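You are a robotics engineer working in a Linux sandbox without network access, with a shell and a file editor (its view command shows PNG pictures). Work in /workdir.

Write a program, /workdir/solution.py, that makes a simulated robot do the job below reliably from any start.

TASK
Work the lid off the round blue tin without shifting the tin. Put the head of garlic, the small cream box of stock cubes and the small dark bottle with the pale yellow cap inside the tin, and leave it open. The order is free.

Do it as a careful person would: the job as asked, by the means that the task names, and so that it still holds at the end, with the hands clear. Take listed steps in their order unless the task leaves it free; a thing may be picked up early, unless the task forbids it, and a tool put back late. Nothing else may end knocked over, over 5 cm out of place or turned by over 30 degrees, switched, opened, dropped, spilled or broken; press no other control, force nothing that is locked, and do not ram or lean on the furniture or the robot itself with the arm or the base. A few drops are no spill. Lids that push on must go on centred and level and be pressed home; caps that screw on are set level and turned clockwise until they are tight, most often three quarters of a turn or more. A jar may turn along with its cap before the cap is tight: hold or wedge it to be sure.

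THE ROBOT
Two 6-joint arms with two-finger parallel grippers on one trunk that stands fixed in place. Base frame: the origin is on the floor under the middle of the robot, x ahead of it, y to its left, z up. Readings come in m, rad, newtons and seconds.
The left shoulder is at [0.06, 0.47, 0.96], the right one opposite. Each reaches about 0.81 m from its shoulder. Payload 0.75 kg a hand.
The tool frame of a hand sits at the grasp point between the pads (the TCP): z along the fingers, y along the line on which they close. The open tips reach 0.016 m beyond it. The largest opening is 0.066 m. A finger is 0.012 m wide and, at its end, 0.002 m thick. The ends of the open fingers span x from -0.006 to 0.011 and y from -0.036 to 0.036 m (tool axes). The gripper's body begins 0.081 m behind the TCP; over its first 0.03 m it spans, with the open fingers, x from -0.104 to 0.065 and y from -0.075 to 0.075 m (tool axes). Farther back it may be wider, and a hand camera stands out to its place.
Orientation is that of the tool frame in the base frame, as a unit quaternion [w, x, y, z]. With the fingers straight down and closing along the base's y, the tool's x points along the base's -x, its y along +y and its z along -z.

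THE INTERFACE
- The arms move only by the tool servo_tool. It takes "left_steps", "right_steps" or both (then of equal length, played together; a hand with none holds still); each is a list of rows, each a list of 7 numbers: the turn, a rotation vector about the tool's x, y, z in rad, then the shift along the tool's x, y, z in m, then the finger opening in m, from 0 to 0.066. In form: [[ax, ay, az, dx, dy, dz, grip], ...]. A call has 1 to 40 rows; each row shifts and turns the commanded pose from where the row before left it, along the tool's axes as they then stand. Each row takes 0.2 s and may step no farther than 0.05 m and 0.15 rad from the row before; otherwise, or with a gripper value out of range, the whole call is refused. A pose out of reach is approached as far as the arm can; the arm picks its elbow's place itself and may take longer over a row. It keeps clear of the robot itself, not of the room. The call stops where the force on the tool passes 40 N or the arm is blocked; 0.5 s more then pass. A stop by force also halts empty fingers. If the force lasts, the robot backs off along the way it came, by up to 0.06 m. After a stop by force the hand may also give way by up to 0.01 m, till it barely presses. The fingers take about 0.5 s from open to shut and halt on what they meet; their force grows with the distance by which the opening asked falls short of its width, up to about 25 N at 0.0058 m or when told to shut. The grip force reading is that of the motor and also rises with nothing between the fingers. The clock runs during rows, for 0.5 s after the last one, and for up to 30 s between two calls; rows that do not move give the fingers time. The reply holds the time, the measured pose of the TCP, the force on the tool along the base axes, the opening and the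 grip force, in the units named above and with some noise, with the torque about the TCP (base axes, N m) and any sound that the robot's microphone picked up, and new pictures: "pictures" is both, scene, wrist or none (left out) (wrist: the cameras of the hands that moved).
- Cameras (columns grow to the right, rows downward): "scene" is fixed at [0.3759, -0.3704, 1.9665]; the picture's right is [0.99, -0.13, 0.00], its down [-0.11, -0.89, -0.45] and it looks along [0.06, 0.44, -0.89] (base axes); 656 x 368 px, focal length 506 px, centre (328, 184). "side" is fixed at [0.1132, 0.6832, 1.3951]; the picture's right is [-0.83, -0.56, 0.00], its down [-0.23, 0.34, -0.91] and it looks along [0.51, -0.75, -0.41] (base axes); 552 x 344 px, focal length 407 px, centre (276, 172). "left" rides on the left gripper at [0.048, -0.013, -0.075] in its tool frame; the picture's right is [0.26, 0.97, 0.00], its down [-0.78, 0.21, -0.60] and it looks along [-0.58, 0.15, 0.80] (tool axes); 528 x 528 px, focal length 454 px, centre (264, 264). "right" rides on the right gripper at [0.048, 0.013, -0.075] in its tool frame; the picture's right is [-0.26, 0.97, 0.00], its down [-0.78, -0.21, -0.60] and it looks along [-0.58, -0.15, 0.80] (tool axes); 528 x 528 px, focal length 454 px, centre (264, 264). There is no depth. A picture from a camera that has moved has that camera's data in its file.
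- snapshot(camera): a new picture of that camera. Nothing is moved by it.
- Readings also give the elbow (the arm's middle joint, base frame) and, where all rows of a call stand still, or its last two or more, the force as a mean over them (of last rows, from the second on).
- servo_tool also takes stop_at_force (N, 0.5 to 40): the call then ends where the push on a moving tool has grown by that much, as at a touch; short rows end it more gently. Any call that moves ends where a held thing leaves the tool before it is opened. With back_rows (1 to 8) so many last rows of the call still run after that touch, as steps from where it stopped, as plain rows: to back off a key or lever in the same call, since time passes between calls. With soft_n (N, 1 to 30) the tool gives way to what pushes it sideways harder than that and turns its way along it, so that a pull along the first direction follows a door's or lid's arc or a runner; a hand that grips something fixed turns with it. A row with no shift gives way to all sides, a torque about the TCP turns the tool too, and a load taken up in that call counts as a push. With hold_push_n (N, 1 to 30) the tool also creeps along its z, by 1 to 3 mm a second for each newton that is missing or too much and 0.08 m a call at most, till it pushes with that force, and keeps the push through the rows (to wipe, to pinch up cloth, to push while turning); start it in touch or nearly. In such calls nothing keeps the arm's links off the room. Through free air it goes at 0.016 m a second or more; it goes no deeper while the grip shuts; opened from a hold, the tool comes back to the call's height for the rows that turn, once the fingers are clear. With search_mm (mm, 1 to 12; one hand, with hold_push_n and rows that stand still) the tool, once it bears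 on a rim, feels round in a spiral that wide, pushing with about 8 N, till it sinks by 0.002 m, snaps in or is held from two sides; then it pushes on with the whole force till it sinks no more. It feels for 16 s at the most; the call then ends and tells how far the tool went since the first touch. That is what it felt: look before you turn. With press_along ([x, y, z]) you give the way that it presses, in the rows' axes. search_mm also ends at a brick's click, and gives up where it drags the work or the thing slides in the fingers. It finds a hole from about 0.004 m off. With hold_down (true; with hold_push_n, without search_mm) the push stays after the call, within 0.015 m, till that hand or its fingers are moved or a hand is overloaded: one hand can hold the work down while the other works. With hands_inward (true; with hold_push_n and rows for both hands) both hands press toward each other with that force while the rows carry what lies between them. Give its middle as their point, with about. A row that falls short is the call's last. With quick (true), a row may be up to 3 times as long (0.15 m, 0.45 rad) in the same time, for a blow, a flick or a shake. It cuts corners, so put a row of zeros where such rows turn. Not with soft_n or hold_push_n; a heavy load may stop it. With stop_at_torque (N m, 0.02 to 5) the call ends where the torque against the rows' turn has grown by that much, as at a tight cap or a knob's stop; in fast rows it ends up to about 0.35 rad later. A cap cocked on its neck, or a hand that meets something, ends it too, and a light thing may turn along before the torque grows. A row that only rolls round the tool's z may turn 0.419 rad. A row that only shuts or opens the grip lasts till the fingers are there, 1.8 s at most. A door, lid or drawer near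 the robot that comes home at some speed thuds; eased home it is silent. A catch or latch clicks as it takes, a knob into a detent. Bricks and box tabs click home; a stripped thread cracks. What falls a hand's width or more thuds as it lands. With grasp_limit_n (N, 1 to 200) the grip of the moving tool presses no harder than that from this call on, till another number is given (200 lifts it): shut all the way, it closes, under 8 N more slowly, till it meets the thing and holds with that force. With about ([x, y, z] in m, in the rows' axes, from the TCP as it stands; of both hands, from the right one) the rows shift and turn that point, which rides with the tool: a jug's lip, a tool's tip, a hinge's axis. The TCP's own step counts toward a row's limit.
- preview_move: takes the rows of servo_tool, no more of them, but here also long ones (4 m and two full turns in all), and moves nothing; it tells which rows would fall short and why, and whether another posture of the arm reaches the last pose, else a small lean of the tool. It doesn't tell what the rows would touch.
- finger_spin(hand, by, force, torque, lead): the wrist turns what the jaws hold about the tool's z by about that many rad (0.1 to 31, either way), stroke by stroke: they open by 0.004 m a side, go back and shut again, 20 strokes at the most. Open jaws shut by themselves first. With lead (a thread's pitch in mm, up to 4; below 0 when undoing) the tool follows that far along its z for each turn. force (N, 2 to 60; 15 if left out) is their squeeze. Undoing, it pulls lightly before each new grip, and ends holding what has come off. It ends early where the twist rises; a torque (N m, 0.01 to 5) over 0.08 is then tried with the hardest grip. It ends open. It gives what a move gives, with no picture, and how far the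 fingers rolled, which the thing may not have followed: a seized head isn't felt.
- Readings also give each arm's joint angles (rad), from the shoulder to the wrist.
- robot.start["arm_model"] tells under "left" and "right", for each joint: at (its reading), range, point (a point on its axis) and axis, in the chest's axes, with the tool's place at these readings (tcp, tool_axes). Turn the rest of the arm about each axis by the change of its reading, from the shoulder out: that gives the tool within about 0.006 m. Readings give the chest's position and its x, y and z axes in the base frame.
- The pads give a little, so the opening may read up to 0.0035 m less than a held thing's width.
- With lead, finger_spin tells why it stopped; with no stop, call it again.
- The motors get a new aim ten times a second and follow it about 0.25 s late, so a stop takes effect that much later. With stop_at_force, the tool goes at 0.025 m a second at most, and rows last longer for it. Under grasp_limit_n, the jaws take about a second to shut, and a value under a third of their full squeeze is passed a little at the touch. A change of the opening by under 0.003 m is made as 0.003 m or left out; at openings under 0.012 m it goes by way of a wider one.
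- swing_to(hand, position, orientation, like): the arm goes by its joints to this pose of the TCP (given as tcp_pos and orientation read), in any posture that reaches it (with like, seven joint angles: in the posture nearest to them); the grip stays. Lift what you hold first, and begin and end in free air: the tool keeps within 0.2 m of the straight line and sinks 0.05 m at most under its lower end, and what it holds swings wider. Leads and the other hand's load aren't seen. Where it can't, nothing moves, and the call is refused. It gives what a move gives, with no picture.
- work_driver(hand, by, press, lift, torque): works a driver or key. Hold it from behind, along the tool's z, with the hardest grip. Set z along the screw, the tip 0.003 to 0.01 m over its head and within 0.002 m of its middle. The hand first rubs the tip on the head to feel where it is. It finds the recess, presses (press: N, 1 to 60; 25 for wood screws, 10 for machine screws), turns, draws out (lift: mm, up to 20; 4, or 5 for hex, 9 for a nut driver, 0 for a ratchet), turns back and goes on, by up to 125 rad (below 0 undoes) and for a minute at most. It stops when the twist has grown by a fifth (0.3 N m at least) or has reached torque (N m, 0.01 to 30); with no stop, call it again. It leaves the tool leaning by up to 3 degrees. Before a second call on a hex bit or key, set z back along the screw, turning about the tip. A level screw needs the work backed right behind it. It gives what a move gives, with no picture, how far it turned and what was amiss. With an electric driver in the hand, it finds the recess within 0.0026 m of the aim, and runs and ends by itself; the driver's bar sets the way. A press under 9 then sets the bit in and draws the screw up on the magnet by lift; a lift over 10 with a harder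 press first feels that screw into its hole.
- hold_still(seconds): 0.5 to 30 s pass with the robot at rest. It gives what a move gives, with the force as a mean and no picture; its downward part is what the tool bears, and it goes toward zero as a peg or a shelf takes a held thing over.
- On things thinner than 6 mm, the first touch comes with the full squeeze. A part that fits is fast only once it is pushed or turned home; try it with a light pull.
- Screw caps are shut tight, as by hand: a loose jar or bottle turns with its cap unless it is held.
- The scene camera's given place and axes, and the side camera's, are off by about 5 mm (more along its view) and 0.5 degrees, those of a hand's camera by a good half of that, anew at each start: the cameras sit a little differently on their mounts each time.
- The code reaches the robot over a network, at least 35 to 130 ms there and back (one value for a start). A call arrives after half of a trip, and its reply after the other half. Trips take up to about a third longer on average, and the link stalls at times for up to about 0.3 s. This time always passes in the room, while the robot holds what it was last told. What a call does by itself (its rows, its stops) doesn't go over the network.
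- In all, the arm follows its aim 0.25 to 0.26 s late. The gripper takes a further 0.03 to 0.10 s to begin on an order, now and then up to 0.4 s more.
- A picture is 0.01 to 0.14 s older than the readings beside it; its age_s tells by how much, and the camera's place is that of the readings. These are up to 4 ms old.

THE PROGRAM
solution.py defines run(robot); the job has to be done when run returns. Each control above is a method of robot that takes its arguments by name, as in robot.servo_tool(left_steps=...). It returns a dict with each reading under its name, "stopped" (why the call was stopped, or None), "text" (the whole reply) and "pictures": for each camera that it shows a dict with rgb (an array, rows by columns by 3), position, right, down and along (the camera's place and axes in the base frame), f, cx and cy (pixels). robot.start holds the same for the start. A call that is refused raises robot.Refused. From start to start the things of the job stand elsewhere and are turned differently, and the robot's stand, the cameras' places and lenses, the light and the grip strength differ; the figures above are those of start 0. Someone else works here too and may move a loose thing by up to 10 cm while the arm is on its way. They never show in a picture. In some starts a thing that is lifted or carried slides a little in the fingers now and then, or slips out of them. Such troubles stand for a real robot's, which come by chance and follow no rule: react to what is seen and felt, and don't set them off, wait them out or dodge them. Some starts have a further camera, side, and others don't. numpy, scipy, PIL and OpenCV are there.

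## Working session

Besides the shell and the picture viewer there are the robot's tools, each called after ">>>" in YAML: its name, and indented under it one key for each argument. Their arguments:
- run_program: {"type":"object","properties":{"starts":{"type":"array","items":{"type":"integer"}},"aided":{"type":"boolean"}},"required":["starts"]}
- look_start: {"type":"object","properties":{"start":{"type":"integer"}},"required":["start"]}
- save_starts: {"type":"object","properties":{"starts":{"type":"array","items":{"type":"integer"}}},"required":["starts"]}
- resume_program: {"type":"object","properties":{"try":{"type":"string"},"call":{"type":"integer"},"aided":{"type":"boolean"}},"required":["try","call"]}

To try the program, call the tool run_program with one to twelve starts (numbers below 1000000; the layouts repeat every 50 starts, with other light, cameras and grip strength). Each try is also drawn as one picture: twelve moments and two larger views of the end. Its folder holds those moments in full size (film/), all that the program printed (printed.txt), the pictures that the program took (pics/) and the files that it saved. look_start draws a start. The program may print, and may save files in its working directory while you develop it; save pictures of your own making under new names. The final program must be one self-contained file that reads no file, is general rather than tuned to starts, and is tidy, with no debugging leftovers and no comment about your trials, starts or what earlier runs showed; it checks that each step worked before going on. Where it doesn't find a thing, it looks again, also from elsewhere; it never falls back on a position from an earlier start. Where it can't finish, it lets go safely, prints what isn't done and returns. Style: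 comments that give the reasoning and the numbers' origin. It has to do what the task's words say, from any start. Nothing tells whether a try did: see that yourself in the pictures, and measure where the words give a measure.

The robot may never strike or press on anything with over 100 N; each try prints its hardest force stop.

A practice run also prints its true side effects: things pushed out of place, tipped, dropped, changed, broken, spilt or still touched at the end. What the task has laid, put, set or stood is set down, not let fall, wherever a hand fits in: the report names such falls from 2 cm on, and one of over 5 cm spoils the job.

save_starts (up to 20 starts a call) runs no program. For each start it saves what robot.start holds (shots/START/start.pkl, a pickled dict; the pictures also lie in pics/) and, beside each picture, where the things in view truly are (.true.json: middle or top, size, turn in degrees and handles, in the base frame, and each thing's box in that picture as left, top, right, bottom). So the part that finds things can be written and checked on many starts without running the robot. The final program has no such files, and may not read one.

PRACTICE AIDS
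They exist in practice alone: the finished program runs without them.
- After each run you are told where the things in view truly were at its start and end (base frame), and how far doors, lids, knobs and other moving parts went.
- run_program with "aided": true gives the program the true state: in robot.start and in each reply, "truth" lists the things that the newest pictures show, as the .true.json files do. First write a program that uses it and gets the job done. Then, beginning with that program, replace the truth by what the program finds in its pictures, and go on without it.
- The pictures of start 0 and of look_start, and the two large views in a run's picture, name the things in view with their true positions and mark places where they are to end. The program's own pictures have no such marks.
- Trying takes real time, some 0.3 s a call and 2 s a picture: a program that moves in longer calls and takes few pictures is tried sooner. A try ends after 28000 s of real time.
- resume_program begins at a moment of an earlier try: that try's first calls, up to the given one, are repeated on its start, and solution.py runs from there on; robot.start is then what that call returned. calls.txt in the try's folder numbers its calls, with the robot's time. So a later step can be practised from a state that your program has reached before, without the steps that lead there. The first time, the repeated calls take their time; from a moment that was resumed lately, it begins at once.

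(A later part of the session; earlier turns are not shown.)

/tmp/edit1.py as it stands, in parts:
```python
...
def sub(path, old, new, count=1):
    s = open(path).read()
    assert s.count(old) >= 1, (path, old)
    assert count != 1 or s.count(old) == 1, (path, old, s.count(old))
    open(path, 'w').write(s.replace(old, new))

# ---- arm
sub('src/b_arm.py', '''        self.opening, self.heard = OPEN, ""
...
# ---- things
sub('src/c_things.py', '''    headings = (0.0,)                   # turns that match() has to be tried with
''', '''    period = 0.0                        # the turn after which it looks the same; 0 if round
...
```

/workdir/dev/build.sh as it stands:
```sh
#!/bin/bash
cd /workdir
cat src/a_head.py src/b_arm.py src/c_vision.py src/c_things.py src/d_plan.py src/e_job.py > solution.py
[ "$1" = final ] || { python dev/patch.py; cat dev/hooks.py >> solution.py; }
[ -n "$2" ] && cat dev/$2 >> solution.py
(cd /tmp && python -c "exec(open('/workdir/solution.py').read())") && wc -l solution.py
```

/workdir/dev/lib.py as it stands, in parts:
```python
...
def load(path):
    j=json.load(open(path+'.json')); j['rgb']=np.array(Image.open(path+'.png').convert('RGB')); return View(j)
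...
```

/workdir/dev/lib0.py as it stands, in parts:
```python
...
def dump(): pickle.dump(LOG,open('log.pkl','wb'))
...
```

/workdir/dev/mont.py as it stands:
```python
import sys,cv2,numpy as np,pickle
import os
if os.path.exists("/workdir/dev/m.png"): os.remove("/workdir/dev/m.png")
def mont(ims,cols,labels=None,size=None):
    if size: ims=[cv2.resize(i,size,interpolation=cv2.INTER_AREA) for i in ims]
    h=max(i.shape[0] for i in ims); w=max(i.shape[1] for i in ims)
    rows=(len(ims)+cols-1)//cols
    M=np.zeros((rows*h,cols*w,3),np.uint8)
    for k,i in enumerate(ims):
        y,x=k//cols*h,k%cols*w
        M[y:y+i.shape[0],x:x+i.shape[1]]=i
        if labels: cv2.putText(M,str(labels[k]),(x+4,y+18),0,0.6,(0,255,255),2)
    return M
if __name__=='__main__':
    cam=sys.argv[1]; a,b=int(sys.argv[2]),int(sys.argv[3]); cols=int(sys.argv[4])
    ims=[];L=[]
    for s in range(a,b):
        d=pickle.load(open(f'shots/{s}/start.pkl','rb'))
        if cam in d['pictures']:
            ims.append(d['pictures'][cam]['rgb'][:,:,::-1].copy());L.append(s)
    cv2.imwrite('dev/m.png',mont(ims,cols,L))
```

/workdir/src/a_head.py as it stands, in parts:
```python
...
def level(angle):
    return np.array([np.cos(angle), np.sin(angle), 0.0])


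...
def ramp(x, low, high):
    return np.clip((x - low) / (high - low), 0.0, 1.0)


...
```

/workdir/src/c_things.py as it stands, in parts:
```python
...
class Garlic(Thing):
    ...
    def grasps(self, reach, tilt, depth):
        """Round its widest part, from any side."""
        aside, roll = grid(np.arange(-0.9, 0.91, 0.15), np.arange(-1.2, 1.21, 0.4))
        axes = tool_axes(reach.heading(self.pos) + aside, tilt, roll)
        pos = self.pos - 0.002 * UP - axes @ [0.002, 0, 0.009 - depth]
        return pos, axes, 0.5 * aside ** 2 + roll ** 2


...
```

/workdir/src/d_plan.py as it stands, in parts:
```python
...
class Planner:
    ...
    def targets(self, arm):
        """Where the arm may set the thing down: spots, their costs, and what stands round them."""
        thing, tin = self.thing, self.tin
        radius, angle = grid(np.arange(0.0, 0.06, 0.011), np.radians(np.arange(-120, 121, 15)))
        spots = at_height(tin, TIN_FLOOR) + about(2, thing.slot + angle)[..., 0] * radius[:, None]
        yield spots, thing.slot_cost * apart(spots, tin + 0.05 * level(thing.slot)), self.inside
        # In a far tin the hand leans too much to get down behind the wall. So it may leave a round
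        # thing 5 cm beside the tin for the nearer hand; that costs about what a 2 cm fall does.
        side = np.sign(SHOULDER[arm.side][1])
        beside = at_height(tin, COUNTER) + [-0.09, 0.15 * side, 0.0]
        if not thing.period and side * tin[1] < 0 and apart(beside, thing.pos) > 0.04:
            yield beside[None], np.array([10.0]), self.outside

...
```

```bash
cd /workdir && for s in 21 71 171 271; do echo == $s; grep -h "PICK\|GOT\|PUT\|DOWN\|PRINT\|INSIDE\|STOP\|see.* 0.02 " runs/034_start$s/dbg.txt | sed 's/np.float64//g' | cut -c1-150; done
```

```text
== 21
[70] DOWN 3.4 ()  w 0.0187
[88] PICK box of stock cubes left cost 1.0 gap 27.3 open 58.0 err [2.9 0.8 0. ]
[94]   see 14 Box 0.02 [(1.0, [1.4, 1.5])]
[103] GOT box of stock cubes err [2.8 0.4 0. ] w 0.029
[106] STOP servo_tool stopped in row 8 (left hand): the held thing left the tool; the commanded pose is now the measured one
[108] PRINT Trouble with the box of stock cubes: the left arm stopped: the held thing left the tool.
[127] PICK box of stock cubes left cost 0.9 gap 27.3 open 58.0 err [2.4 1.  0. ]
[133]   see 18 Box 0.02 [(0.5, [17.6, 29.3])]
[133] PRINT Trouble with the box of stock cubes: the box of stock cubes is no longer where it was seen.
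[151] PICK box of stock cubes left cost 1.1 gap 27.3 open 58.0 err [ 2.6  0.8 -0. ]
[158]   see 22 Box 0.02 [(1.0, [1.2, 1.7])]
[165] GOT box of stock cubes err [ 1.6  0.6 -0. ] w 0.029
[183] DOWN -2.1 (0.003,) ('foot', (0.0), 'tilt', 0) w 0.029
[189] PUT box of stock cubes [ -9.3  19.9 -56. ]
[192] INSIDE box of stock cubes 1.0 true-planned [ 3.3 -0.9 -0. ] tilt 0
[203] PICK head of garlic right cost 0.5 gap 13.3 open 66.0 err [ 1.3 -0.5 -0. ]
[208]   see 28 Garlic 0.02 [(0.53, [8.6, 4.5])]
[213] GOT head of garlic err [ 1.3  0.7 -0. ] w 0.0444
[236] DOWN 1.0 (0.003,) ('foot', (-4.0), 'tilt', 0) w 0.0444
[241] PUT head of garlic [ -90. -150.  -62.]
[255] PICK head of garlic left cost 0.7 gap 13.0 open 66.0 err [-5.5  3.8 -0. ]
[260]   see 33 Garlic 0.02 [(0.9, [-1.9, 3.0])]
[266] GOT head of garlic err [-5.6  4.5 -0. ] w 0.0451
[282] DOWN 0.4 (0.0,) ('foot', (2.0), 'tilt', 17) w 0.0451
[288] PUT head of garlic [ 38.9 -38.9 -58. ]
[291] INSIDE head of garlic 0.73 true-planned [10.1  4.9  0. ] tilt 26
[300] PICK small bottle left cost 2.0 gap 85.1 open 48.0 err [-0.9 -1.9 -0. ]
[303]   see 39 Bottle 0.02 [(0.71, [-0.1, -1.0])]
[311] GOT small bottle err [-0.8 -2.3 -0. ] w 0.0209
[333] DOWN 0.3 (0.003,) ('foot', (0.0), 'tilt', 1) w 0.0209
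[338] PUT small bottle [-14.2 -53.1 -26. ]
[342] INSIDE small bottle 0.81 true-planned [ 2.2 -5.9 -0. ] tilt 0
[345] PRINT Done.
== 71
[68] DOWN 3.1 ()  w 0.0198
[87] PICK box of stock cubes left cost 1.0 gap 27.3 open 58.0 err [ 0.5  0.3 -0. ]
[92]   see 14 Box 0.02 [(1.0, [0.0, 0.7])]
[98] GOT box of stock cubes err [ 1.1 -1.5 -0. ] w 0.0291
[118] DOWN -2.2 (0.003,) ('foot', (0.0), 'tilt', 0) w 0.0291
[123] PUT box of stock cubes [-21.2  25.3 -56. ]
[126] INSIDE box of stock cubes 0.98 true-planned [ 2.2  0.7 -0. ] tilt 0
[136] PICK head of garlic right cost 0.5 gap 13.3 open 66.0 err [ 1.1  0.1 -0. ]
[141]   see 20 Garlic 0.02 [(0.57, [-10.7, -4.4])]
[146] GOT head of garlic err [ 0.9 -2.8 -1. ] w 0.0441
[164] DOWN -1.3 (0.003,) ('foot', (-4.0), 'tilt', 0) w 0.0441
[169] PUT head of garlic [ -90. -150.  -62.]
[182] PICK head of garlic left cost 0.6 gap 13.3 open 66.0 err [-3.3  2.9 -0. ]
[187]   see 25 Garlic 0.02 []
[187] PRINT Trouble with the head of garlic: the head of garlic is no longer where it was seen.
[199] PICK head of garlic left cost 0.6 gap 13.3 open 66.0 err [ 3.1 -2.9  0. ]
[203]   see 29 Garlic 0.02 [(0.37, [17.0, -25.6])]
[211] GOT head of garlic err [ 1.8 -4.2  0. ] w 0.0438
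[232] DOWN -2.0 (0.003,) ('foot', (-8.0), 'tilt', 155) w 0.0435
[237] PUT head of garlic [ 31.1 -31.1 -58. ]
[240] INSIDE head of garlic 0.77 true-planned [11.9 -8.9 -1. ] tilt 107
[249] PICK small bottle left cost 2.0 gap 85.1 open 48.0 err [-2.6  0.3  0. ]
[252]   see 35 Bottle 0.02 [(0.66, [-1.5, 1.3])]
[257] GOT small bottle err [-2.6  1.1  0. ] w 0.021
[276] DOWN -0.4 (0.003,) ('foot', (0.0), 'tilt', 1) w 0.021
[281] PUT small bottle [ 53.1  14.2 -26. ]
[285] INSIDE small bottle 0.73 true-planned [ 2.9 -0.2 -0. ] tilt 0
[288] PRINT Done.
== 171
[68] DOWN 3.7 ()  w 0.02
[86] PICK box of stock cubes left cost 1.0 gap 27.3 open 58.0 err [ 0.9  0.6 -0. ]
[91]   see 14 Box 0.02 [(1.0, [0.0, 1.1])]
[100] GOT box of stock cubes err [ 0.2  1.  -0. ] w 0.0294
[120] DOWN -2.6 (0.003,) ('foot', (0.0), 'tilt', 2) w 0.0291
[125] PUT box of stock cubes [-21.2  25.3 -56. ]
[128] INSIDE box of stock cubes 1.0 true-planned [ 1.2 -1.3 -0. ] tilt 0
[139] PICK head of garlic right cost 0.5 gap 13.3 open 66.0 err [-0.1 -0.1 -0. ]
[144]   see 20 Garlic 0.02 [(0.35, [-61.8, -84.3])]
[155] PRINT Trouble with the head of garlic: the fingers shut to 0 mm, not on the head of garlic.
[166] PICK head of garlic right cost 0.6 gap 13.3 open 66.0 err [0.1 3.9 1. ]
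[171]   see 24 Garlic 0.02 [(0.6, [14.6, 6.8])]
[176] GOT head of garlic err [-0.  2.  1.] w 0.0442
[198] DOWN -1.1 (0.003,) ('foot', (-11.0), 'tilt', 107) w 0.0442
[202] PUT head of garlic [ -90. -150.  -62.]
[215] PICK head of garlic left cost 0.7 gap 13.0 open 66.0 err [-3.5  5.1  1. ]
[220]   see 29 Garlic 0.02 [(0.95, [10.0, -2.7])]
[227] GOT head of garlic err [-3.6  3.3  1. ] w 0.0455
[243] DOWN -2.1 (0.0,) ('foot', (-12.0), 'tilt', 123) w 0.0455
[249] PUT head of garlic [ 31.1 -31.1 -58. ]
[252] INSIDE head of garlic 0.69 true-planned [-4.1  8.1 -1. ] tilt 107
[261] PICK small bottle left cost 0.0 gap 70.4 open 48.0 err [-2.1 -0.1  0. ]
[264]   see 35 Bottle 0.02 [(0.3, [-18.0, 8.4])]
[264] PRINT Trouble with the small bottle: the small bottle is no longer where it was seen.
[277] PICK small bottle left cost 0.0 gap 70.4 open 48.0 err [-2.  -0.6 -0. ]
[280]   see 39 Bottle 0.02 [(0.41, [-21.5, 9.0])]
[286] GOT small bottle err [-1.9  3.1 -0. ] w 0.0208
[305] DOWN 1.4 (0.003,) ('foot', (0.0), 'tilt', 1) w 0.0208
[310] PUT small bottle [ 14.2  53.1 -26. ]
[314] INSIDE small bottle 0.84 true-planned [ 1.8 -1.1 -0. ] tilt 0
[317] PRINT Done.
== 271
[73] DOWN 2.3 ()  w 0.0186
[91] PICK box of stock cubes left cost 1.0 gap 27.3 open 58.0 err [ 0.6  0.3 -0. ]
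[97]   see 14 Box 0.02 [(1.0, [1.3, 1.3])]
[105] GOT box of stock cubes err [ 0.5  0.6 -0. ] w 0.0289
[121] DOWN -1.4 (0.003,) ('foot', (0.0), 'tilt', 0) w 0.0289
[126] PUT box of stock cubes [-21.2  25.3 -56. ]
[129] INSIDE box of stock cubes 1.0 true-planned [ 0.2  2.7 -0. ] tilt 0
[140] PICK head of garlic right cost 0.5 gap 13.3 open 66.0 err [ 0.1  0.8 -0. ]
[145]   see 20 Garlic 0.02 []
[145] PRINT Trouble with the head of garlic: the head of garlic is no longer where it was seen.
[157] PICK head of garlic right cost 0.5 gap 13.3 open 66.0 err [-6.3 -3.   1. ]
[162]   see 24 Garlic 0.02 [(0.94, [12.5, 0.9])]
[167] GOT head of garlic err [-7.1 -3.8  1. ] w 0.0448
[187] DOWN -0.0 (0.003,) ('foot', (-10.0), 'tilt', 74) w 0.0448
[192] PUT head of garlic [ -90. -150.  -62.]
[206] PICK head of garlic left cost 0.8 gap 12.3 open 66.0 err [ 2.5 -4.1  1. ]
[210]   see 29 Garlic 0.02 [(0.86, [13.1, -7.9])]
[215] GOT head of garlic err [ 4.8 -3.2  1. ] w 0.0422
[237] DOWN -0.9 (0.0,) ('foot', (-6.0), 'tilt', 65) w 0.0422
[242] PUT head of garlic [ 23.3 -23.3 -58. ]
[245] INSIDE head of garlic 0.74 true-planned [-6.3  7.3 -1. ] tilt 73
[254] PICK small bottle left cost 0.0 gap 70.4 open 48.0 err [-1.7  1.5 -0. ]
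[257]   see 35 Bottle 0.02 [(0.45, [3.0, -1.0])]
[262] GOT small bottle err [-0.7  2.2 -0. ] w 0.0205
[281] DOWN 1.5 (0.003,) ('foot', (0.0), 'tilt', 1) w 0.0205
[286] PUT small bottle [ 14.2  53.1 -26. ]
[291] INSIDE small bottle 0.78 true-planned [-1.2 -3.1 -0. ] tilt 0
[294] PRINT Done.
```

```bash
cd /workdir && cat dev/ml.py; python - <<'E'
import pickle,cv2,numpy as np
ims=[]
for s,ks in ((71,(20,25,29)),(271,(20,24,29)),(171,(20,35,39))):
    L=pickle.load(open(f'runs/034_start{s}/log.pkl','rb'))
    for k in ks:
        im=cv2.resize(np.array(L[k]['pic']['rgb'])[...,::-1].copy(),(340,340)); T=L[k]['T'].get('head of garlic',{})
        cv2.putText(im,f"{s} #{k} {T.get('centre')} t{T.get('tilt')}",(4,16),0,.42,(0,255,255),1); ims.append(im)
cv2.imwrite('dev/m.png',np.vstack([np.hstack(ims[i:i+3]) for i in range(0,9,3)]))
E
```

```text
import sys,pickle,cv2,glob
from mont import mont
# usage: ml.py cols scale filter run...   (filter: comma list of tag parts or #index)
cols=int(sys.argv[1]); sc=float(sys.argv[2]); flt=sys.argv[3].split(',')
ims=[];lab=[]
for r in sys.argv[4:]:
  for d in sorted(glob.glob(f'runs/{r}')):
    L=pickle.load(open(f'{d}/log.pkl','rb'))
    for i,e in enumerate(L):
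        if any((f in e['tag']+' '+e['cam']) or f==f'#{i}' or f==f'#{i-len(L)}' for f in flt):
            ims.append(cv2.resize(e['pic']['rgb'][:,:,::-1],None,fx=sc,fy=sc,interpolation=cv2.INTER_AREA)); lab.append(f"{d.split('start')[1]}:{i} {e['cam'][0]}")
cv2.imwrite('dev/m.png',mont(ims,cols,lab))
print(len(ims))
```

View /workdir/dev/m.png

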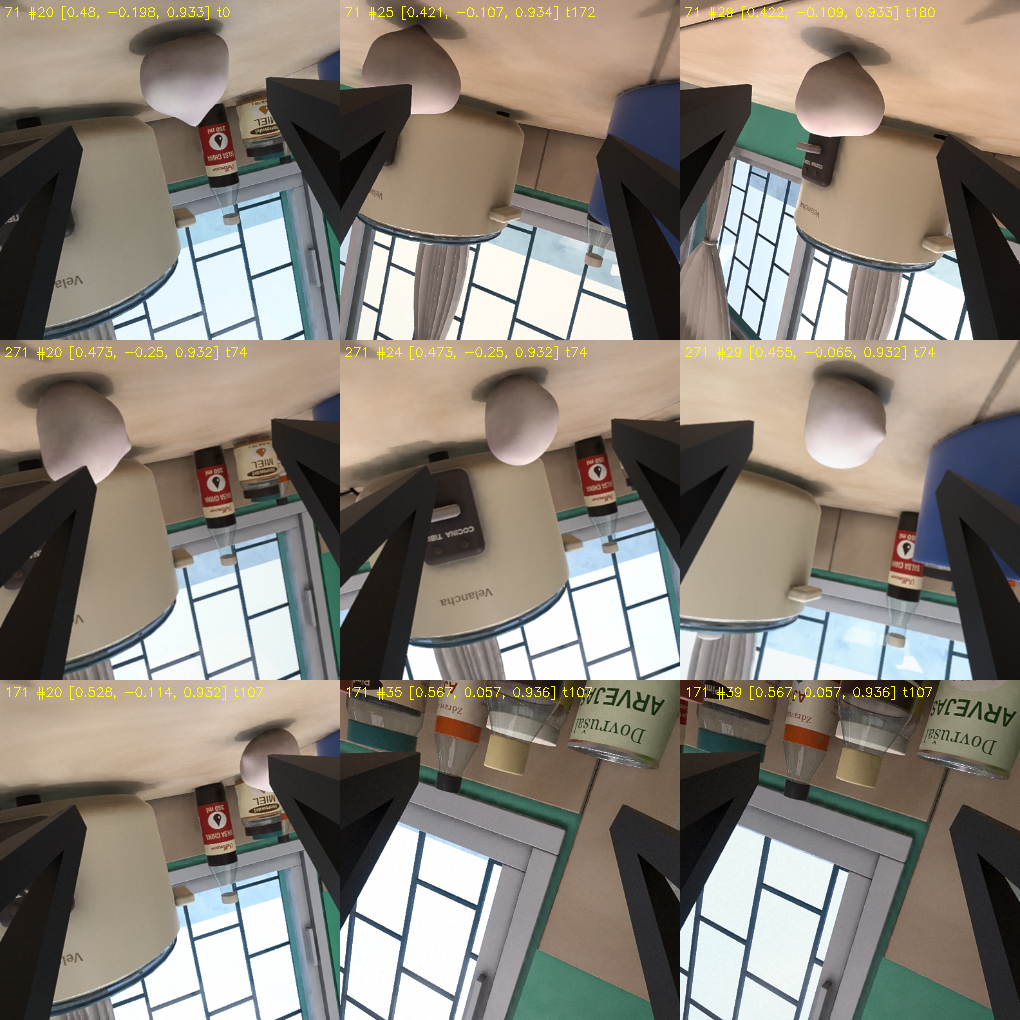

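```bash
cd /workdir && cat > /tmp/edit41.py <<'E'
exec(open('/tmp/edit1.py').read().split('# ---- arm')[0])
sub('src/c_things.py', '''        """Round its widest part, from any side."""''', '''        """Round its widest part, from any side. Tilted far, the camera sees it almost level."""''')
sub('src/c_things.py', "return pos, axes, 0.5 * aside ** 2 + roll ** 2", "return pos, axes, 0.5 * aside ** 2 + roll ** 2 + 0.7 * ramp(tilt, 0.6, 1.0)")
E
python /tmp/edit41.py; awk 'length>100' src/*.py; python - <<'E'
import json
L=json.load(open('/workdir/dev/layouts.json'))
new={30:((.49,.03),(.629,.147,67),(.362,-.271,-68),(.572,.23,137)),
31:((.44,.03),(.585,.165,39),(.332,-.201,74),(.371,.22,118)),
32:((.44,.03),(.571,.169,-24),(.334,-.255,133),(.433,.349,126)),
33:((.44,.08),(.64,.271,49),(.371,-.149,-114),(.355,.239,-138)),
34:((.44,.03),(.648,.149,-6),(.31,-.152,-86),(.372,.203,116)),
35:((.44,-.02),(.626,.134,148),(.332,-.171,-113),(.441,.281,139)),
36:((.49,.03),(.677,.164,42),(.431,-.238,102),(.501,.299,14)),
37:((.44,.08),(.604,.121,-139),(.348,-.23,30),(.445,.281,140)),
38:((.44,-.02),(.669,.169,132),(.328,-.18,-178),(.423,.217,-68)),
39:((.49,-.07),(.616,.084,15),(.526,-.215,112),(.478,.178,-50))}
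for k,(t,b,g,x) in new.items(): L[str(k)]=dict(tin=list(t),bot=list(b),gar=list(g),box=list(x))
json.dump(L,open('/workdir/dev/layouts.json','w'))
E
python dev/t26.py n 0 | cut -c1-150
```

```text
 0 | l  1.7+ 1.5 t17 g 27, 12 h 0, 0 r33@ 115 | l  0.9+ 2.1 t40 g 12, 10 h 0, 1 r44@ -60 | l  2.0+ 1.3 t66 g 80, 11 h 0, 0 r55@  15 4s
 1 | l  1.2+ 0.9 t 0 g 29, 15 h 0, 0 r44@ 115 | l  0.9+ 1.3 t34 g 12, 16 h 0, 1 r44@ -75 | l  0.0+ 0.6 t52 g 72, 18 h 0, 0 r55@   0 3s
 2 | r  1.7+ 3.2 t46 g 22, 11 h 0, 5 r44@  85 | r  1.1+ 0.9 t11 g 13, 17 h 0, 2 r44@-120 | l  0.0+ 2.2 t69 g 75, 12 h 0, 1 r44@ -15 3s
 3 | l  1.8+ 4.1 t34 g 35, 10 h15,15 r33@ 130 | r  1.1+ 2.5 t11 g 13,  8 h 0, 1 r44@-135 | l  0.0+ 0.9 t63 g 78, 15 h 0, 0 r44@ -15 2s
 4 | l  0.8+ 0.9 t 0 g 29, 15 h 0, 0 r44@ 115 | l  1.2+ 1.6 t52 g 13, 15 h 0, 2 r44@ -75 | l  0.0+ 0.6 t43 g 53, 18 h 0, 0 r55@   0 3s
 5 | l  1.4+ 3.3 t29 g 14,  6 h 0, 2 r33@ 115 | r  1.1+ 1.4 t11 g 13, 12 h 0, 2 r44@-120 | l  0.1+ 0.7 t54 g 38, 17 h 0, 0 r55@   0 2s
 6 | l  1.2+ 3.3 t29 g 27,  6 h 0, 2 r33@ 115 | r  1.1+ 1.5 t11 g 13, 12 h 0, 2 r55@-120 | l  0.0+ 0.7 t54 g 68, 17 h 0, 0 r55@   0 3s
 7 | l  1.7+ 1.1 t 6 g 19, 22 h 0, 0 r33@ 115 | l  2.2+ 1.8 t59 g 15, 18 h 0, 2 r55@ -75 | l  0.0+ 0.5 t49 g 80, 20 h 0, 0 r55@   0 5s
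 8 | l  0.5+ 5.2 t29 g 27,  7 h15,17 r33@ 130 | r  1.5+ 8.8 t34 g 15,  3 h10,12 r44@-135 | l  0.0+ 0.8 t63 g 85, 18 h 0, 0 r44@ -15 4s
 9 | l  1.1+ 3.3 t29 g 27,  6 h 0, 2 r33@ 115 | r  1.0+ 1.4 t11 g 13, 12 h 0, 2 r55@-120 | l  0.0+ 0.7 t54 g 91, 17 h 0, 0 r55@   0 3s
10 | l  2.4+ 4.1 t34 g 35, 10 h15,15 r33@ 130 | r  0.8+ 3.0 t34 g 12,  7 h 0, 2 r44@-135 | l  0.1+ 1.2 t66 g 47, 11 h 0, 0 r44@ -15 3s
11 | l  6.2+ 3.7 t24 g  6,  9 h 0, 5 r22@ 145 | r  1.0+ 2.4 t23 g 12, 10 h 0, 2 r44@-120 | l  0.3+ 0.6 t52 g 22, 18 h 0, 0 r55@   0 3s
12 | l  0.9+ 2.7 t23 g 27,  9 h 5, 5 r33@ 130 | r  1.0+ 5.0 t23 g 12,  7 h15,17 r44@-120 | l  0.0+ 0.6 t57 g 73, 20 h 0, 0 r55@   0 4s
13 | l  1.0+ 1.1 t 6 g 23, 22 h 0, 0 r33@ 115 | l  4.0+ 1.8 t56 g 10, 18 h 0, 2 r55@ -75 | l  0.0+ 0.5 t43 g 53, 20 h 0, 0 r55@   0 5s
14 | l  0.6+ 1.5 t17 g 27, 12 h 0, 0 r33@ 115 | r  1.0+ 1.9 t17 g 12, 10 h 0, 2 r44@-120 | l  0.0+ 0.5 t54 g 69, 20 h 0, 0 r55@   0 2s
15 | l  1.2+ 0.9 t 0 g 29, 15 h 0, 0 r44@ 115 | l  1.2+ 1.5 t52 g 13, 15 h 0, 2 r44@ -75 | l  0.0+ 0.6 t43 g 63, 18 h 0, 0 r55@   0 3s
16 | l  0.9+ 1.0 t 6 g 28, 23 h 0, 0 r33@ 115 | l  1.3+ 1.8 t59 g 13, 18 h 0, 2 r55@ -75 | l  0.1+ 0.5 t52 g 45, 21 h 0, 0 r55@   0 3s
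17 | l  0.7+ 1.5 t17 g 27, 12 h 0, 0 r33@ 115 | r  1.3+ 1.9 t11 g 13, 10 h 0, 1 r44@-120 | l  0.2+ 0.5 t54 g 30, 20 h 0, 0 r55@   0 2s
18 | l  0.6+ 2.7 t23 g 27,  9 h 5, 5 r33@ 130 | r  1.1+ 5.1 t17 g 12,  7 h15,16 r44@-120 | l  0.3+ 0.6 t57 g 23, 20 h 0, 0 r55@   0 4s
19 | l  0.8+ 1.0 t 6 g 28, 23 h 0, 0 r33@ 115 | r  0.9+ 5.1 t34 g 12,  5 h 0, 2 r33@-120 | l  0.0+ 0.5 t52 g 88, 20 h 0, 0 r55@   0 3s
20 | l  0.9+ 1.5 t17 g 27, 12 h 0, 0 r33@ 115 | r  0.8+ 2.3 t34 g 12, 10 h 0, 2 r44@-120 | l  0.0+ 0.5 t49 g 71, 21 h 0, 0 r55@   0 3s
21 | l  1.0+ 1.5 t17 g 27, 13 h 0, 0 r33@ 130 | r  0.8+10.1 t34 g 12, 54 h 0, 0 r175@-121 | l  0.0+ 2.1 t72 g 70, 14 h 0, 1 r55@ -15 3s
22 | l  1.3+ 1.5 t17 g 27, 12 h 0, 0 r33@ 115 | r  1.0+ 2.0 t17 g 12, 10 h 0, 2 r44@-120 | l  0.0+ 0.5 t49 g 85, 21 h 0, 0 r55@   0 3s
23 | l  1.3+ 1.5 t17 g 27, 12 h 0, 0 r33@ 115 | r  0.8+ 2.2 t34 g 12, 10 h 0, 2 r44@-120 | l  0.0+ 0.5 t49 g 64, 21 h 0, 0 r55@   0 3s
24 | l  1.6+ 3.3 t29 g 27,  6 h 0, 2 r33@ 115 | r  1.2+ 1.4 t11 g 13, 11 h 0, 2 r44@-120 | l  0.2+ 0.7 t54 g 24, 17 h 0, 0 r55@   0 3s
25 | l  1.6+ 0.9 t 0 g 29, 15 h 0, 0 r44@ 115 | l  3.4+ 1.6 t56 g 13, 16 h 0, 2 r44@ -75 | l  0.1+ 0.6 t46 g 37, 18 h 0, 0 r55@   0 5s
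26 | l  1.6+ 1.5 t17 g 27, 12 h 0, 0 r33@ 115 | r  0.8+ 2.4 t34 g 12, 10 h 0, 2 r44@-120 | l  0.0+ 0.5 t49 g 64, 21 h 0, 0 r55@   0 3s
27 | l  0.6+ 1.5 t17 g 27, 12 h 0, 0 r33@ 115 | r  1.0+ 2.0 t17 g 12, 10 h 0, 2 r44@-120 | l  0.0+ 0.5 t49 g 58, 21 h 0, 0 r55@   0 3s
28 | l  0.9+ 0.9 t 0 g 29, 15 h 0, 0 r44@ 115 | l  1.8+ 1.6 t56 g 11, 16 h 0, 2 r44@ -75 | l  0.0+ 0.6 t49 g 90, 18 h 0, 0 r55@   0 4s
29 | l  0.8+ 1.5 t17 g 27, 12 h 0, 0 r33@ 115 | l  3.3+ 2.7 t59 g 13,  8 h 0, 2 r44@ -75 | l  0.3+ 0.6 t57 g 24, 17 h 0, 0 r55@   0 5s
30 | l  0.7+ 1.5 t17 g 27, 12 h 0, 0 r33@ 115 | r  1.2+ 9.6 t56 g 13,  3 h15,16 r44@-120 | l  0.1+ 0.5 t52 g 43, 22 h 0, 0 r55@   0 4s
31 | l  0.7+ 1.0 t 6 g 28, 23 h 0, 0 r33@ 115 | l  1.2+ 1.6 t52 g 13, 19 h 0, 2 r55@ -75 | l  0.0+ 0.5 t49 g 53, 21 h 0, 0 r55@   0 4s
32 | l  0.9+ 1.0 t 6 g 28, 23 h 0, 0 r33@ 115 | r  0.8+ 5.7 t34 g 12,  4 h 0, 2 r33@-120 | l  0.0+ 0.5 t43 g 55, 20 h 0, 0 r55@   0 5s
33 | l  1.7+ 0.9 t 0 g 29, 15 h 0, 0 r44@ 115 | l  1.1+ 1.3 t40 g 12, 15 h 0, 1 r44@ -75 | l  0.0+ 0.6 t49 g 91, 18 h 0, 0 r55@   0 4s
34 | l  0.7+ 1.0 t 6 g 28, 23 h 0, 0 r33@ 115 | l  0.9+ 1.4 t34 g 12, 17 h 0, 1 r55@ -75 | l  0.0+ 0.5 t46 g 64, 20 h 0, 0 r55@   0 3s
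35 | l  0.6+ 1.5 t17 g 27, 12 h 0, 0 r33@ 115 | r  0.9+ 2.4 t40 g 12,  9 h 0, 2 r44@-120 | l  0.0+ 0.5 t49 g 71, 21 h 0, 0 r55@   0 3s
36 | l  0.8+ 1.5 t17 g 27, 12 h 0, 0 r33@ 115 | r  1.2+ 9.4 t56 g 13,  3 h15,17 r44@-120 | l  0.0+ 0.5 t52 g 58, 22 h 0, 0 r55@   0 5s
37 | l  0.9+ 0.9 t 0 g 29, 15 h 0, 0 r44@ 115 | l  3.4+ 1.7 t59 g 13, 15 h 0, 2 r44@ -75 | l  0.1+ 0.6 t43 g 32, 18 h 0, 0 r55@   0 4s
38 | l  0.7+ 1.5 t17 g 27, 12 h 0, 0 r33@ 115 | r  0.9+ 2.2 t29 g 12, 10 h 0, 2 r44@-120 | l  0.0+ 0.5 t49 g 91, 21 h 0, 0 r55@   0 3s
39 | l  1.8+ 4.1 t34 g 35, 10 h15,15 r33@ 130 | r  1.1+ 2.6 t23 g 12,  8 h 0, 2 r44@-135 | l  0.0+ 0.9 t63 g 69, 15 h 0, 0 r44@ -15 3s
```

```bash
cd /workdir && sed -i 's/yield beside\[None\], np.array(\[10.0\])/yield beside[None], np.array([7.0])/' src/d_plan.py && sed -n '/def targets/,/def put_within/p' src/d_plan.py && dev/build.sh hooks
```

```text
    def targets(self, arm):
        """Where the arm may set the thing down: spots, their costs, and what stands round them."""
        thing, tin = self.thing, self.tin
        radius, angle = grid(np.arange(0.0, 0.06, 0.011), np.radians(np.arange(-120, 121, 15)))
        spots = at_height(tin, TIN_FLOOR) + about(2, thing.slot + angle)[..., 0] * radius[:, None]
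        yield spots, thing.slot_cost * apart(spots, tin + 0.05 * level(thing.slot)), self.inside
        # In a far tin the hand leans too much to get down behind the wall. So it may leave a round
        # thing 5 cm beside the tin for the nearer hand; that costs about what a 2 cm fall does.
        side = np.sign(SHOULDER[arm.side][1])
        beside = at_height(tin, COUNTER) + [-0.09, 0.15 * side, 0.0]
        if not thing.period and side * tin[1] < 0 and apart(beside, thing.pos) > 0.04:
            yield beside[None], np.array([7.0]), self.outside

    def put(self, arm, grasp, limit=HOPELESS):
        """The best way down for a hand that shut in the pose grasp; None if it costs more than
        limit."""
        best = None
        for spots, costs, solids in self.targets(arm):
            for stretch, toll in STRETCHES:
                put = toll + costs.min() < limit and self.put_within(
                    Reach(arm, stretch), grasp, spots, toll + costs, solids, limit)
                if put and put.cost < limit:
                    best, limit = put, put.cost
        return best

    def put_within(self, reach, grasp, spots, costs, solids, limit):
1767 solution.py
```

>>> run_program:
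  starts: [530,536,521,580,586,508,511,502,539,524,529,532]
  aided: true

```text
start 530: the program ran to its end; ended at 297 s after 196 calls; force stops 0; side effects: none; picture: runs/035_start530/film.png
truly, at the start (base frame, m): biscuit tin middle [0.49, 0.03, 0.952], turned -90.0 degrees; bottle of vanilla essence middle [0.629, 0.147, 0.965], turned 67.0 degrees; head of garlic middle [0.362, -0.271, 0.933], turned -68.0 degrees; box of stock cubes middle [0.572, 0.23, 0.935], turned 137.0 degrees; lid middle [0.49, 0.03, 0.998], turned -90.0 degrees; rice cooker lever middle [0.533, -0.362, 0.974], slid to -0.0 (shut 0.0, open 0.016)
truly, at the end (base frame, m): biscuit tin middle [0.491, 0.031, 0.952], turned -90.0 degrees; bottle of vanilla essence middle [0.539, 0.056, 0.969], turned 44.0 degrees; head of garlic middle [0.522, -0.007, 0.937], turned -70.0 degrees; box of stock cubes middle [0.481, 0.053, 0.939], turned 123.0 degrees; rice cooker lever middle [0.533, -0.362, 0.974], slid to -0.0 (shut 0.0, open 0.016); lid middle [0.553, 0.485, 0.93], turned -42.0 degrees
truly, parts that move: rice cooker lever slides from 0 (shut) to 16 (open) mm: -0 at the start, -0 to -0 on the way, -0 at the end; third counter drawer slides from 0 (shut) to 370 (open) mm: 0 at the start, 0 to 0 on the way, 0 at the end; fourth counter drawer slides from 0 (shut) to 370 (open) mm: 0 at the start, 0 to 0 on the way, 0 at the end
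Trouble with the box of stock cubes: the box of stock cubes is no longer where it was seen.
Done.

start 536: the program ran to its end; ended at 268 s after 185 calls; force stops 0; side effects: none; picture: runs/035_start536/film.png
truly, at the start (base frame, m): biscuit tin middle [0.49, 0.03, 0.952], turned -90.0 degrees; bottle of vanilla essence middle [0.677, 0.164, 0.965], turned 42.0 degrees; head of garlic middle [0.431, -0.238, 0.933], turned 102.0 degrees; box of stock cubes middle [0.501, 0.299, 0.935], turned 13.0 degrees; lid middle [0.49, 0.03, 0.998], turned -90.0 degrees; rice cooker lever middle [0.533, -0.362, 0.974], slid to -0.0 (shut 0.0, open 0.016)
truly, at the end (base frame, m): biscuit tin middle [0.492, 0.032, 0.952], turned -90.0 degrees; bottle of vanilla essence middle [0.54, 0.057, 0.969], turned 15.0 degrees; head of garlic middle [0.518, 0.003, 0.937], turned 82.0 degrees; box of stock cubes middle [0.48, 0.061, 0.939], turned -56.0 degrees; lid middle [0.469, 0.54, 0.93], turned -36.0 degrees; rice cooker lever middle [0.533, -0.362, 0.974], slid to -0.0 (shut 0.0, open 0.016)
truly, parts that move: rice cooker lever slides from 0 (shut) to 16 (open) mm: -0 at the start, -0 to -0 on the way, -0 at the end; third counter drawer slides from 0 (shut) to 370 (open) mm: 0 at the start, 0 to 0 on the way, 0 at the end; fourth counter drawer slides from 0 (shut) to 370 (open) mm: 0 at the start, 0 to 0 on the way, 0 at the end
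Done.

start 521: the program ran to its end; ended at 296 s after 189 calls; force stops 0; side effects: none; picture: runs/035_start521/film.png
truly, at the start (base frame, m): biscuit tin middle [0.54, 0.08, 0.952], turned -90.0 degrees; bottle of vanilla essence middle [0.779, 0.262, 0.965], turned -167.0 degrees; head of garlic middle [0.48, -0.198, 0.933], turned -20.0 degrees; box of stock cubes middle [0.483, 0.301, 0.935], turned -155.0 degrees; lid middle [0.54, 0.08, 0.998], turned -90.0 degrees; rice cooker lever middle [0.583, -0.312, 0.974], slid to -0.0 (shut 0.0, open 0.016)
truly, at the end (base frame, m): biscuit tin middle [0.539, 0.081, 0.952], turned -90.0 degrees; bottle of vanilla essence middle [0.591, 0.109, 0.969], turned -162.0 degrees; head of garlic middle [0.568, 0.05, 0.937], turned -19.0 degrees; box of stock cubes middle [0.52, 0.106, 0.939], turned 130.0 degrees; lid middle [0.606, 0.528, 0.93], turned -42.0 degrees; rice cooker lever middle [0.583, -0.312, 0.974], slid to -0.0 (shut 0.0, open 0.016)
truly, parts that move: rice cooker lever slides from 0 (shut) to 16 (open) mm: -0 at the start, -0 to -0 on the way, -0 at the end; third counter drawer slides from 0 (shut) to 370 (open) mm: 0 at the start, 0 to 0 on the way, 0 at the end; fourth counter drawer slides from 0 (shut) to 370 (open) mm: 0 at the start, 0 to 0 on the way, 0 at the end
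Trouble with the box of stock cubes: the box of stock cubes is no longer where it was seen.
Done.

start 580: the program ran to its end; ended at 271 s after 181 calls; force stops 0; side effects: none; picture: runs/035_start580/film.png
truly, at the start (base frame, m): biscuit tin middle [0.49, 0.03, 0.952], turned -90.0 degrees; bottle of vanilla essence middle [0.629, 0.147, 0.965], turned 67.0 degrees; head of garlic middle [0.362, -0.271, 0.933], turned -68.0 degrees; box of stock cubes middle [0.572, 0.23, 0.935], turned 137.0 degrees; rice cooker lever middle [0.533, -0.362, 0.974], slid to -0.0 (shut 0.0, open 0.016); lid middle [0.49, 0.03, 0.998], turned -90.0 degrees; rice cooker lid middle [0.69, -0.34, 1.135], turned -90.0 degrees; rice cooker pot middle [0.69, -0.34, 1.033], turned -90.0 degrees; rice cooker middle [0.684, -0.341, 1.005], turned -82.0 degrees
truly, at the end (base frame, m): biscuit tin middle [0.491, 0.032, 0.952], turned -90.0 degrees; bottle of vanilla essence middle [0.546, 0.046, 0.969], turned 74.0 degrees; head of garlic middle [0.516, -0.014, 0.937], turned -80.0 degrees; box of stock cubes middle [0.468, 0.056, 0.939], turned 134.0 degrees; rice cooker lever middle [0.533, -0.362, 0.974], slid to -0.0 (shut 0.0, open 0.016); lid middle [0.55, 0.487, 0.93], turned -42.0 degrees
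truly, parts that move: rice cooker lever slides from 0 (shut) to 16 (open) mm: -0 at the start, -0 to -0 on the way, -0 at the end; third counter drawer slides from 0 (shut) to 370 (open) mm: 0 at the start, 0 to 0 on the way, 0 at the end; fourth counter drawer slides from 0 (shut) to 370 (open) mm: 0 at the start, 0 to 0 on the way, 0 at the end
Done.

start 586: the program ran to its end; ended at 287 s after 185 calls; force stops 0; side effects: none; picture: runs/035_start586/film.png
truly, at the start (base frame, m): biscuit tin middle [0.49, 0.03, 0.952], turned -90.0 degrees; bottle of vanilla essence middle [0.677, 0.164, 0.965], turned 42.0 degrees; head of garlic middle [0.431, -0.238, 0.933], turned 102.0 degrees; box of stock cubes middle [0.501, 0.299, 0.935], turned 14.0 degrees; lid middle [0.49, 0.03, 0.998], turned -90.0 degrees; rice cooker lever middle [0.533, -0.362, 0.974], slid to -0.0 (shut 0.0, open 0.016)
truly, at the end (base frame, m): biscuit tin middle [0.49, 0.03, 0.952], turned -90.0 degrees; bottle of vanilla essence middle [0.543, 0.057, 0.969], turned 15.0 degrees; head of garlic middle [0.527, -0.002, 0.937], turned 86.0 degrees; box of stock cubes middle [0.477, 0.062, 0.939], turned -57.0 degrees; lid middle [0.479, 0.523, 0.929], turned -36.0 degrees; rice cooker lever middle [0.533, -0.362, 0.974], slid to -0.0 (shut 0.0, open 0.016)
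truly, parts that move: rice cooker lever slides from 0 (shut) to 16 (open) mm: -0 at the start, -0 to -0 on the way, -0 at the end; third counter drawer slides from 0 (shut) to 370 (open) mm: 0 at the start, 0 to 0 on the way, 0 at the end
Done.

start 508: the program ran to its end; ended at 333 s after 191 calls; force stops 0; side effects: none; picture: runs/035_start508/film.png
truly, at the start (base frame, m): biscuit tin middle [0.54, -0.02, 0.952], turned -90.0 degrees; bottle of vanilla essence middle [0.724, 0.185, 0.965], turned -46.0 degrees; head of garlic middle [0.517, -0.21, 0.933], turned -176.0 degrees; box of stock cubes middle [0.583, 0.179, 0.935], turned 124.0 degrees; rice cooker lever middle [0.583, -0.412, 0.974], slid to -0.0 (shut 0.0, open 0.016); rice cooker lid middle [0.74, -0.39, 1.135], turned -90.0 degrees
truly, at the end (base frame, m): biscuit tin middle [0.535, -0.017, 0.952], turned -89.0 degrees; bottle of vanilla essence middle [0.559, 0.025, 0.969], turned -64.0 degrees; head of garlic middle [0.563, -0.034, 0.937], turned -163.0 degrees; box of stock cubes middle [0.495, 0.021, 0.939], turned 135.0 degrees; rice cooker lever middle [0.583, -0.412, 0.974], slid to -0.0 (shut 0.0, open 0.016); lid middle [0.592, 0.457, 0.93], turned -55.0 degrees
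truly, parts that move: rice cooker lever slides from 0 (shut) to 16 (open) mm: -0 at the start, -0 to -0 on the way, -0 at the end; third counter drawer slides from 0 (shut) to 370 (open) mm: 0 at the start, 0 to 0 on the way, 0 at the end; second counter drawer slides from 0 (shut) to 370 (open) mm: 0 at the start, 0 to 0 on the way, 0 at the end
Trouble with the box of stock cubes: the box of stock cubes is no longer where it was seen.
Done.

start 511: the program ran to its end; ended at 227 s after 152 calls; force stops 0; side effects: none; picture: runs/035_start511/film.png
truly, at the start (base frame, m): biscuit tin middle [0.44, -0.02, 0.952], turned -90.0 degrees; bottle of vanilla essence middle [0.58, 0.045, 0.965], turned 30.0 degrees; head of garlic middle [0.317, -0.218, 0.933], turned -178.0 degrees; box of stock cubes middle [0.434, 0.112, 0.935], turned 179.0 degrees; lid middle [0.44, -0.02, 0.998], turned -90.0 degrees; rice cooker lever middle [0.483, -0.412, 0.974], slid to -0.0 (shut 0.0, open 0.016); rice cooker lid middle [0.64, -0.39, 1.135], turned -90.0 degrees; rice cooker pot middle [0.64, -0.39, 1.033], turned -90.0 degrees; rice cooker middle [0.634, -0.391, 1.005], turned -82.0 degrees
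truly, at the end (base frame, m): biscuit tin middle [0.439, -0.022, 0.952], turned -90.0 degrees; bottle of vanilla essence middle [0.503, -0.018, 0.969], turned 31.0 degrees; head of garlic middle [0.404, -0.067, 0.937], turned 175.0 degrees; box of stock cubes middle [0.426, -0.011, 0.939], turned 121.0 degrees; rice cooker lever middle [0.483, -0.412, 0.974], slid to -0.0 (shut 0.0, open 0.016); lid middle [0.501, 0.373, 0.929], turned -51.0 degrees; rice cooker lid middle [0.64, -0.39, 1.135], turned -90.0 degrees; rice cooker pot middle [0.64, -0.39, 1.033], turned -90.0 degrees; rice cooker middle [0.634, -0.391, 1.005], turned -82.0 degrees
truly, parts that move: rice cooker lever slides from 0 (shut) to 16 (open) mm: -0 at the start, -0 to -0 on the way, -0 at the end; third counter drawer slides from 0 (shut) to 370 (open) mm: 0 at the start, 0 to 0 on the way, 0 at the end; fourth counter drawer slides from 0 (shut) to 370 (open) mm: 0 at the start, 0 to 0 on the way, 0 at the end
Done.

start 502: the program ran to its end; ended at 232 s after 150 calls; force stops 1, the hardest at 40 N; side effects: none; picture: runs/035_start502/film.png
truly, at the start (base frame, m): biscuit tin middle [0.44, -0.12, 0.952], turned -90.0 degrees; bottle of vanilla essence middle [0.672, 0.048, 0.965], turned -104.0 degrees; head of garlic middle [0.32, -0.269, 0.933], turned 56.0 degrees; box of stock cubes middle [0.349, 0.181, 0.935], turned -135.0 degrees; lid middle [0.44, -0.12, 0.998], turned -90.0 degrees; rice cooker lever middle [0.483, -0.512, 0.974], slid to -0.0 (shut 0.0, open 0.016)
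truly, at the end (base frame, m): biscuit tin middle [0.441, -0.12, 0.952], turned -90.0 degrees; bottle of vanilla essence middle [0.488, -0.135, 0.969], turned -125.0 degrees; head of garlic middle [0.43, -0.153, 0.937], turned 61.0 degrees; box of stock cubes middle [0.448, -0.068, 0.939], turned -112.0 degrees; rice cooker lever middle [0.483, -0.512, 0.974], slid to -0.0 (shut 0.0, open 0.016); lid middle [0.502, 0.396, 0.93], turned -52.0 degrees; rice cooker lid middle [0.64, -0.49, 1.135], turned -90.0 degrees; rice cooker pot middle [0.64, -0.49, 1.033], turned -90.0 degrees; rice cooker middle [0.634, -0.491, 1.005], turned -82.0 degrees
truly, parts that move: rice cooker lever slides from 0 (shut) to 16 (open) mm: -0 at the start, -0 to -0 on the way, -0 at the end; third counter drawer slides from 0 (shut) to 370 (open) mm: 0 at the start, 0 to 0 on the way, 0 at the end; second counter drawer slides from 0 (shut) to 370 (open) mm: 0 at the start, 0 to 0 on the way, 0 at the end; first counter drawer slides from 0 (shut) to 370 (open) mm: 0 at the start, 0 to 0 on the way, 0 at the end
Done.

start 539: the program ran to its end; ended at 238 s after 151 calls; force stops 0; side effects: none; picture: runs/035_start539/film.png
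truly, at the start (base frame, m): biscuit tin middle [0.49, -0.07, 0.952], turned -90.0 degrees; bottle of vanilla essence middle [0.616, 0.084, 0.965], turned 15.0 degrees; head of garlic middle [0.526, -0.215, 0.933], turned 112.0 degrees; box of stock cubes middle [0.478, 0.178, 0.935], turned -50.0 degrees; lid middle [0.49, -0.07, 0.998], turned -90.0 degrees
truly, at the end (base frame, m): biscuit tin middle [0.491, -0.067, 0.952], turned -90.0 degrees; bottle of vanilla essence middle [0.54, -0.084, 0.969], turned 17.0 degrees; head of garlic middle [0.45, -0.111, 0.937], turned 104.0 degrees; box of stock cubes middle [0.472, -0.041, 0.939], turned -51.0 degrees; rice cooker lever middle [0.533, -0.462, 0.974], slid to -0.0 (shut 0.0, open 0.016); lid middle [0.519, 0.428, 0.93], turned -62.0 degrees; rice cooker lid middle [0.69, -0.44, 1.135], turned -90.0 degrees
truly, parts that move: third counter drawer slides from 0 (shut) to 370 (open) mm: 0 at the start, 0 to 0 on the way, 0 at the end; rice cooker lever slides from 0 (shut) to 16 (open) mm: -0 at the start, -0 to -0 on the way, -0 at the end
Trouble with the box of stock cubes: the box of stock cubes is no longer where it was seen.
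Done.

start 524: the program ran to its end; ended at 242 s after 158 calls; force stops 0; side effects: none; picture: runs/035_start524/film.png
truly, at the start (base frame, m): biscuit tin middle [0.44, -0.07, 0.952], turned -90.0 degrees; bottle of vanilla essence middle [0.588, -0.01, 0.965], turned -69.0 degrees; head of garlic middle [0.348, -0.34, 0.933], turned 62.0 degrees; box of stock cubes middle [0.352, 0.191, 0.935], turned 69.0 degrees; lid middle [0.44, -0.07, 0.998], turned -90.0 degrees; rice cooker lever middle [0.483, -0.462, 0.974], slid to -0.0 (shut 0.0, open 0.016)
truly, at the end (base frame, m): biscuit tin middle [0.44, -0.07, 0.952], turned -90.0 degrees; bottle of vanilla essence middle [0.485, -0.069, 0.969], turned -67.0 degrees; head of garlic middle [0.413, -0.108, 0.937], turned 67.0 degrees; box of stock cubes middle [0.421, -0.03, 0.939], turned 74.0 degrees; rice cooker lever middle [0.483, -0.462, 0.974], slid to -0.0 (shut 0.0, open 0.016); lid middle [0.5, 0.405, 0.93], turned -53.0 degrees; rice cooker lid middle [0.64, -0.44, 1.135], turned -90.0 degrees; rice cooker pot middle [0.64, -0.44, 1.033], turned -90.0 degrees; rice cooker middle [0.634, -0.441, 1.005], turned -82.0 degrees
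truly, parts that move: rice cooker lever slides from 0 (shut) to 16 (open) mm: -0 at the start, -0 to -0 on the way, -0 at the end; second counter drawer slides from 0 (shut) to 370 (open) mm: 0 at the start, 0 to 0 on the way, 0 at the end; fourth counter drawer slides from 0 (shut) to 370 (open) mm: 0 at the start, 0 to 0 on the way, 0 at the end; third counter drawer slides from 0 (shut) to 370 (open) mm: 0 at the start, 0 to 0 on the way, 0 at the end
Trouble with the box of stock cubes: the box of stock cubes is no longer where it was seen.
Done.

start 529: the program ran to its end; ended at 261 s after 169 calls; force stops 0; side effects: none; picture: runs/035_start529/film.png
truly, at the start (base frame, m): biscuit tin middle [0.49, 0.03, 0.952], turned -90.0 degrees; bottle of vanilla essence middle [0.65, 0.074, 0.965], turned -81.0 degrees; head of garlic middle [0.381, -0.207, 0.933], turned 74.0 degrees; box of stock cubes middle [0.486, 0.236, 0.935], turned 2.0 degrees; lid middle [0.49, 0.03, 0.998], turned -90.0 degrees; rice cooker lever middle [0.533, -0.362, 0.974], slid to -0.0 (shut 0.0, open 0.016); rice cooker lid middle [0.69, -0.34, 1.135], turned -90.0 degrees; rice cooker pot middle [0.69, -0.34, 1.033], turned -90.0 degrees; rice cooker middle [0.684, -0.341, 1.005], turned -82.0 degrees
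truly, at the end (base frame, m): biscuit tin middle [0.491, 0.031, 0.952], turned -90.0 degrees; bottle of vanilla essence middle [0.546, 0.045, 0.969], turned -81.0 degrees; head of garlic middle [0.524, -0.005, 0.937], turned 71.0 degrees; box of stock cubes middle [0.482, 0.05, 0.939], turned -45.0 degrees; rice cooker lever middle [0.533, -0.362, 0.974], slid to -0.0 (shut 0.0, open 0.016); lid middle [0.548, 0.479, 0.93], turned -45.0 degrees
truly, parts that move: rice cooker lever slides from 0 (shut) to 16 (open) mm: -0 at the start, -0 to -0 on the way, -0 at the end; third counter drawer slides from 0 (shut) to 370 (open) mm: 0 at the start, 0 to 0 on the way, 0 at the end; fourth counter drawer slides from 0 (shut) to 370 (open) mm: 0 at the start, 0 to 0 on the way, 0 at the end
Trouble with the small bottle: the left arm stopped: the held thing left the tool.
Done.

start 532: the program ran to its end; ended at 228 s after 147 calls; force stops 0; side effects: head of garlic was let fall 2 cm into its place; picture: runs/035_start532/film.png
truly, at the start (base frame, m): biscuit tin middle [0.44, 0.03, 0.952], turned -90.0 degrees; bottle of vanilla essence middle [0.571, 0.169, 0.965], turned -24.0 degrees; head of garlic middle [0.334, -0.255, 0.933], turned 133.0 degrees; box of stock cubes middle [0.433, 0.349, 0.935], turned 126.0 degrees; lid middle [0.44, 0.03, 0.998], turned -90.0 degrees; rice cooker lever middle [0.483, -0.362, 0.974], slid to -0.0 (shut 0.0, open 0.016); rice cooker lid middle [0.64, -0.34, 1.135], turned -90.0 degrees; rice cooker pot middle [0.64, -0.34, 1.033], turned -90.0 degrees; rice cooker middle [0.634, -0.341, 1.005], turned -82.0 degrees
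truly, at the end (base frame, m): biscuit tin middle [0.441, 0.029, 0.952], turned -89.0 degrees; bottle of vanilla essence middle [0.501, 0.029, 0.969], turned -23.0 degrees; head of garlic middle [0.407, -0.003, 0.937], turned 116.0 degrees; box of stock cubes middle [0.427, 0.055, 0.939], turned 122.0 degrees; lid middle [0.502, 0.569, 0.93], turned -29.0 degrees; rice cooker lever middle [0.483, -0.362, 0.974], slid to -0.0 (shut 0.0, open 0.016); rice cooker lid middle [0.64, -0.34, 1.135], turned -90.0 degrees; rice cooker pot middle [0.64, -0.34, 1.033], turned -90.0 degrees
truly, parts that move: rice cooker lever slides from 0 (shut) to 16 (open) mm: -0 at the start, -0 to -0 on the way, -0 at the end; fourth counter drawer slides from 0 (shut) to 370 (open) mm: 0 at the start, 0 to 0 on the way, 0 at the end; third counter drawer slides from 0 (shut) to 370 (open) mm: 0 at the start, 0 to 0 on the way, 0 at the end
Done.
```

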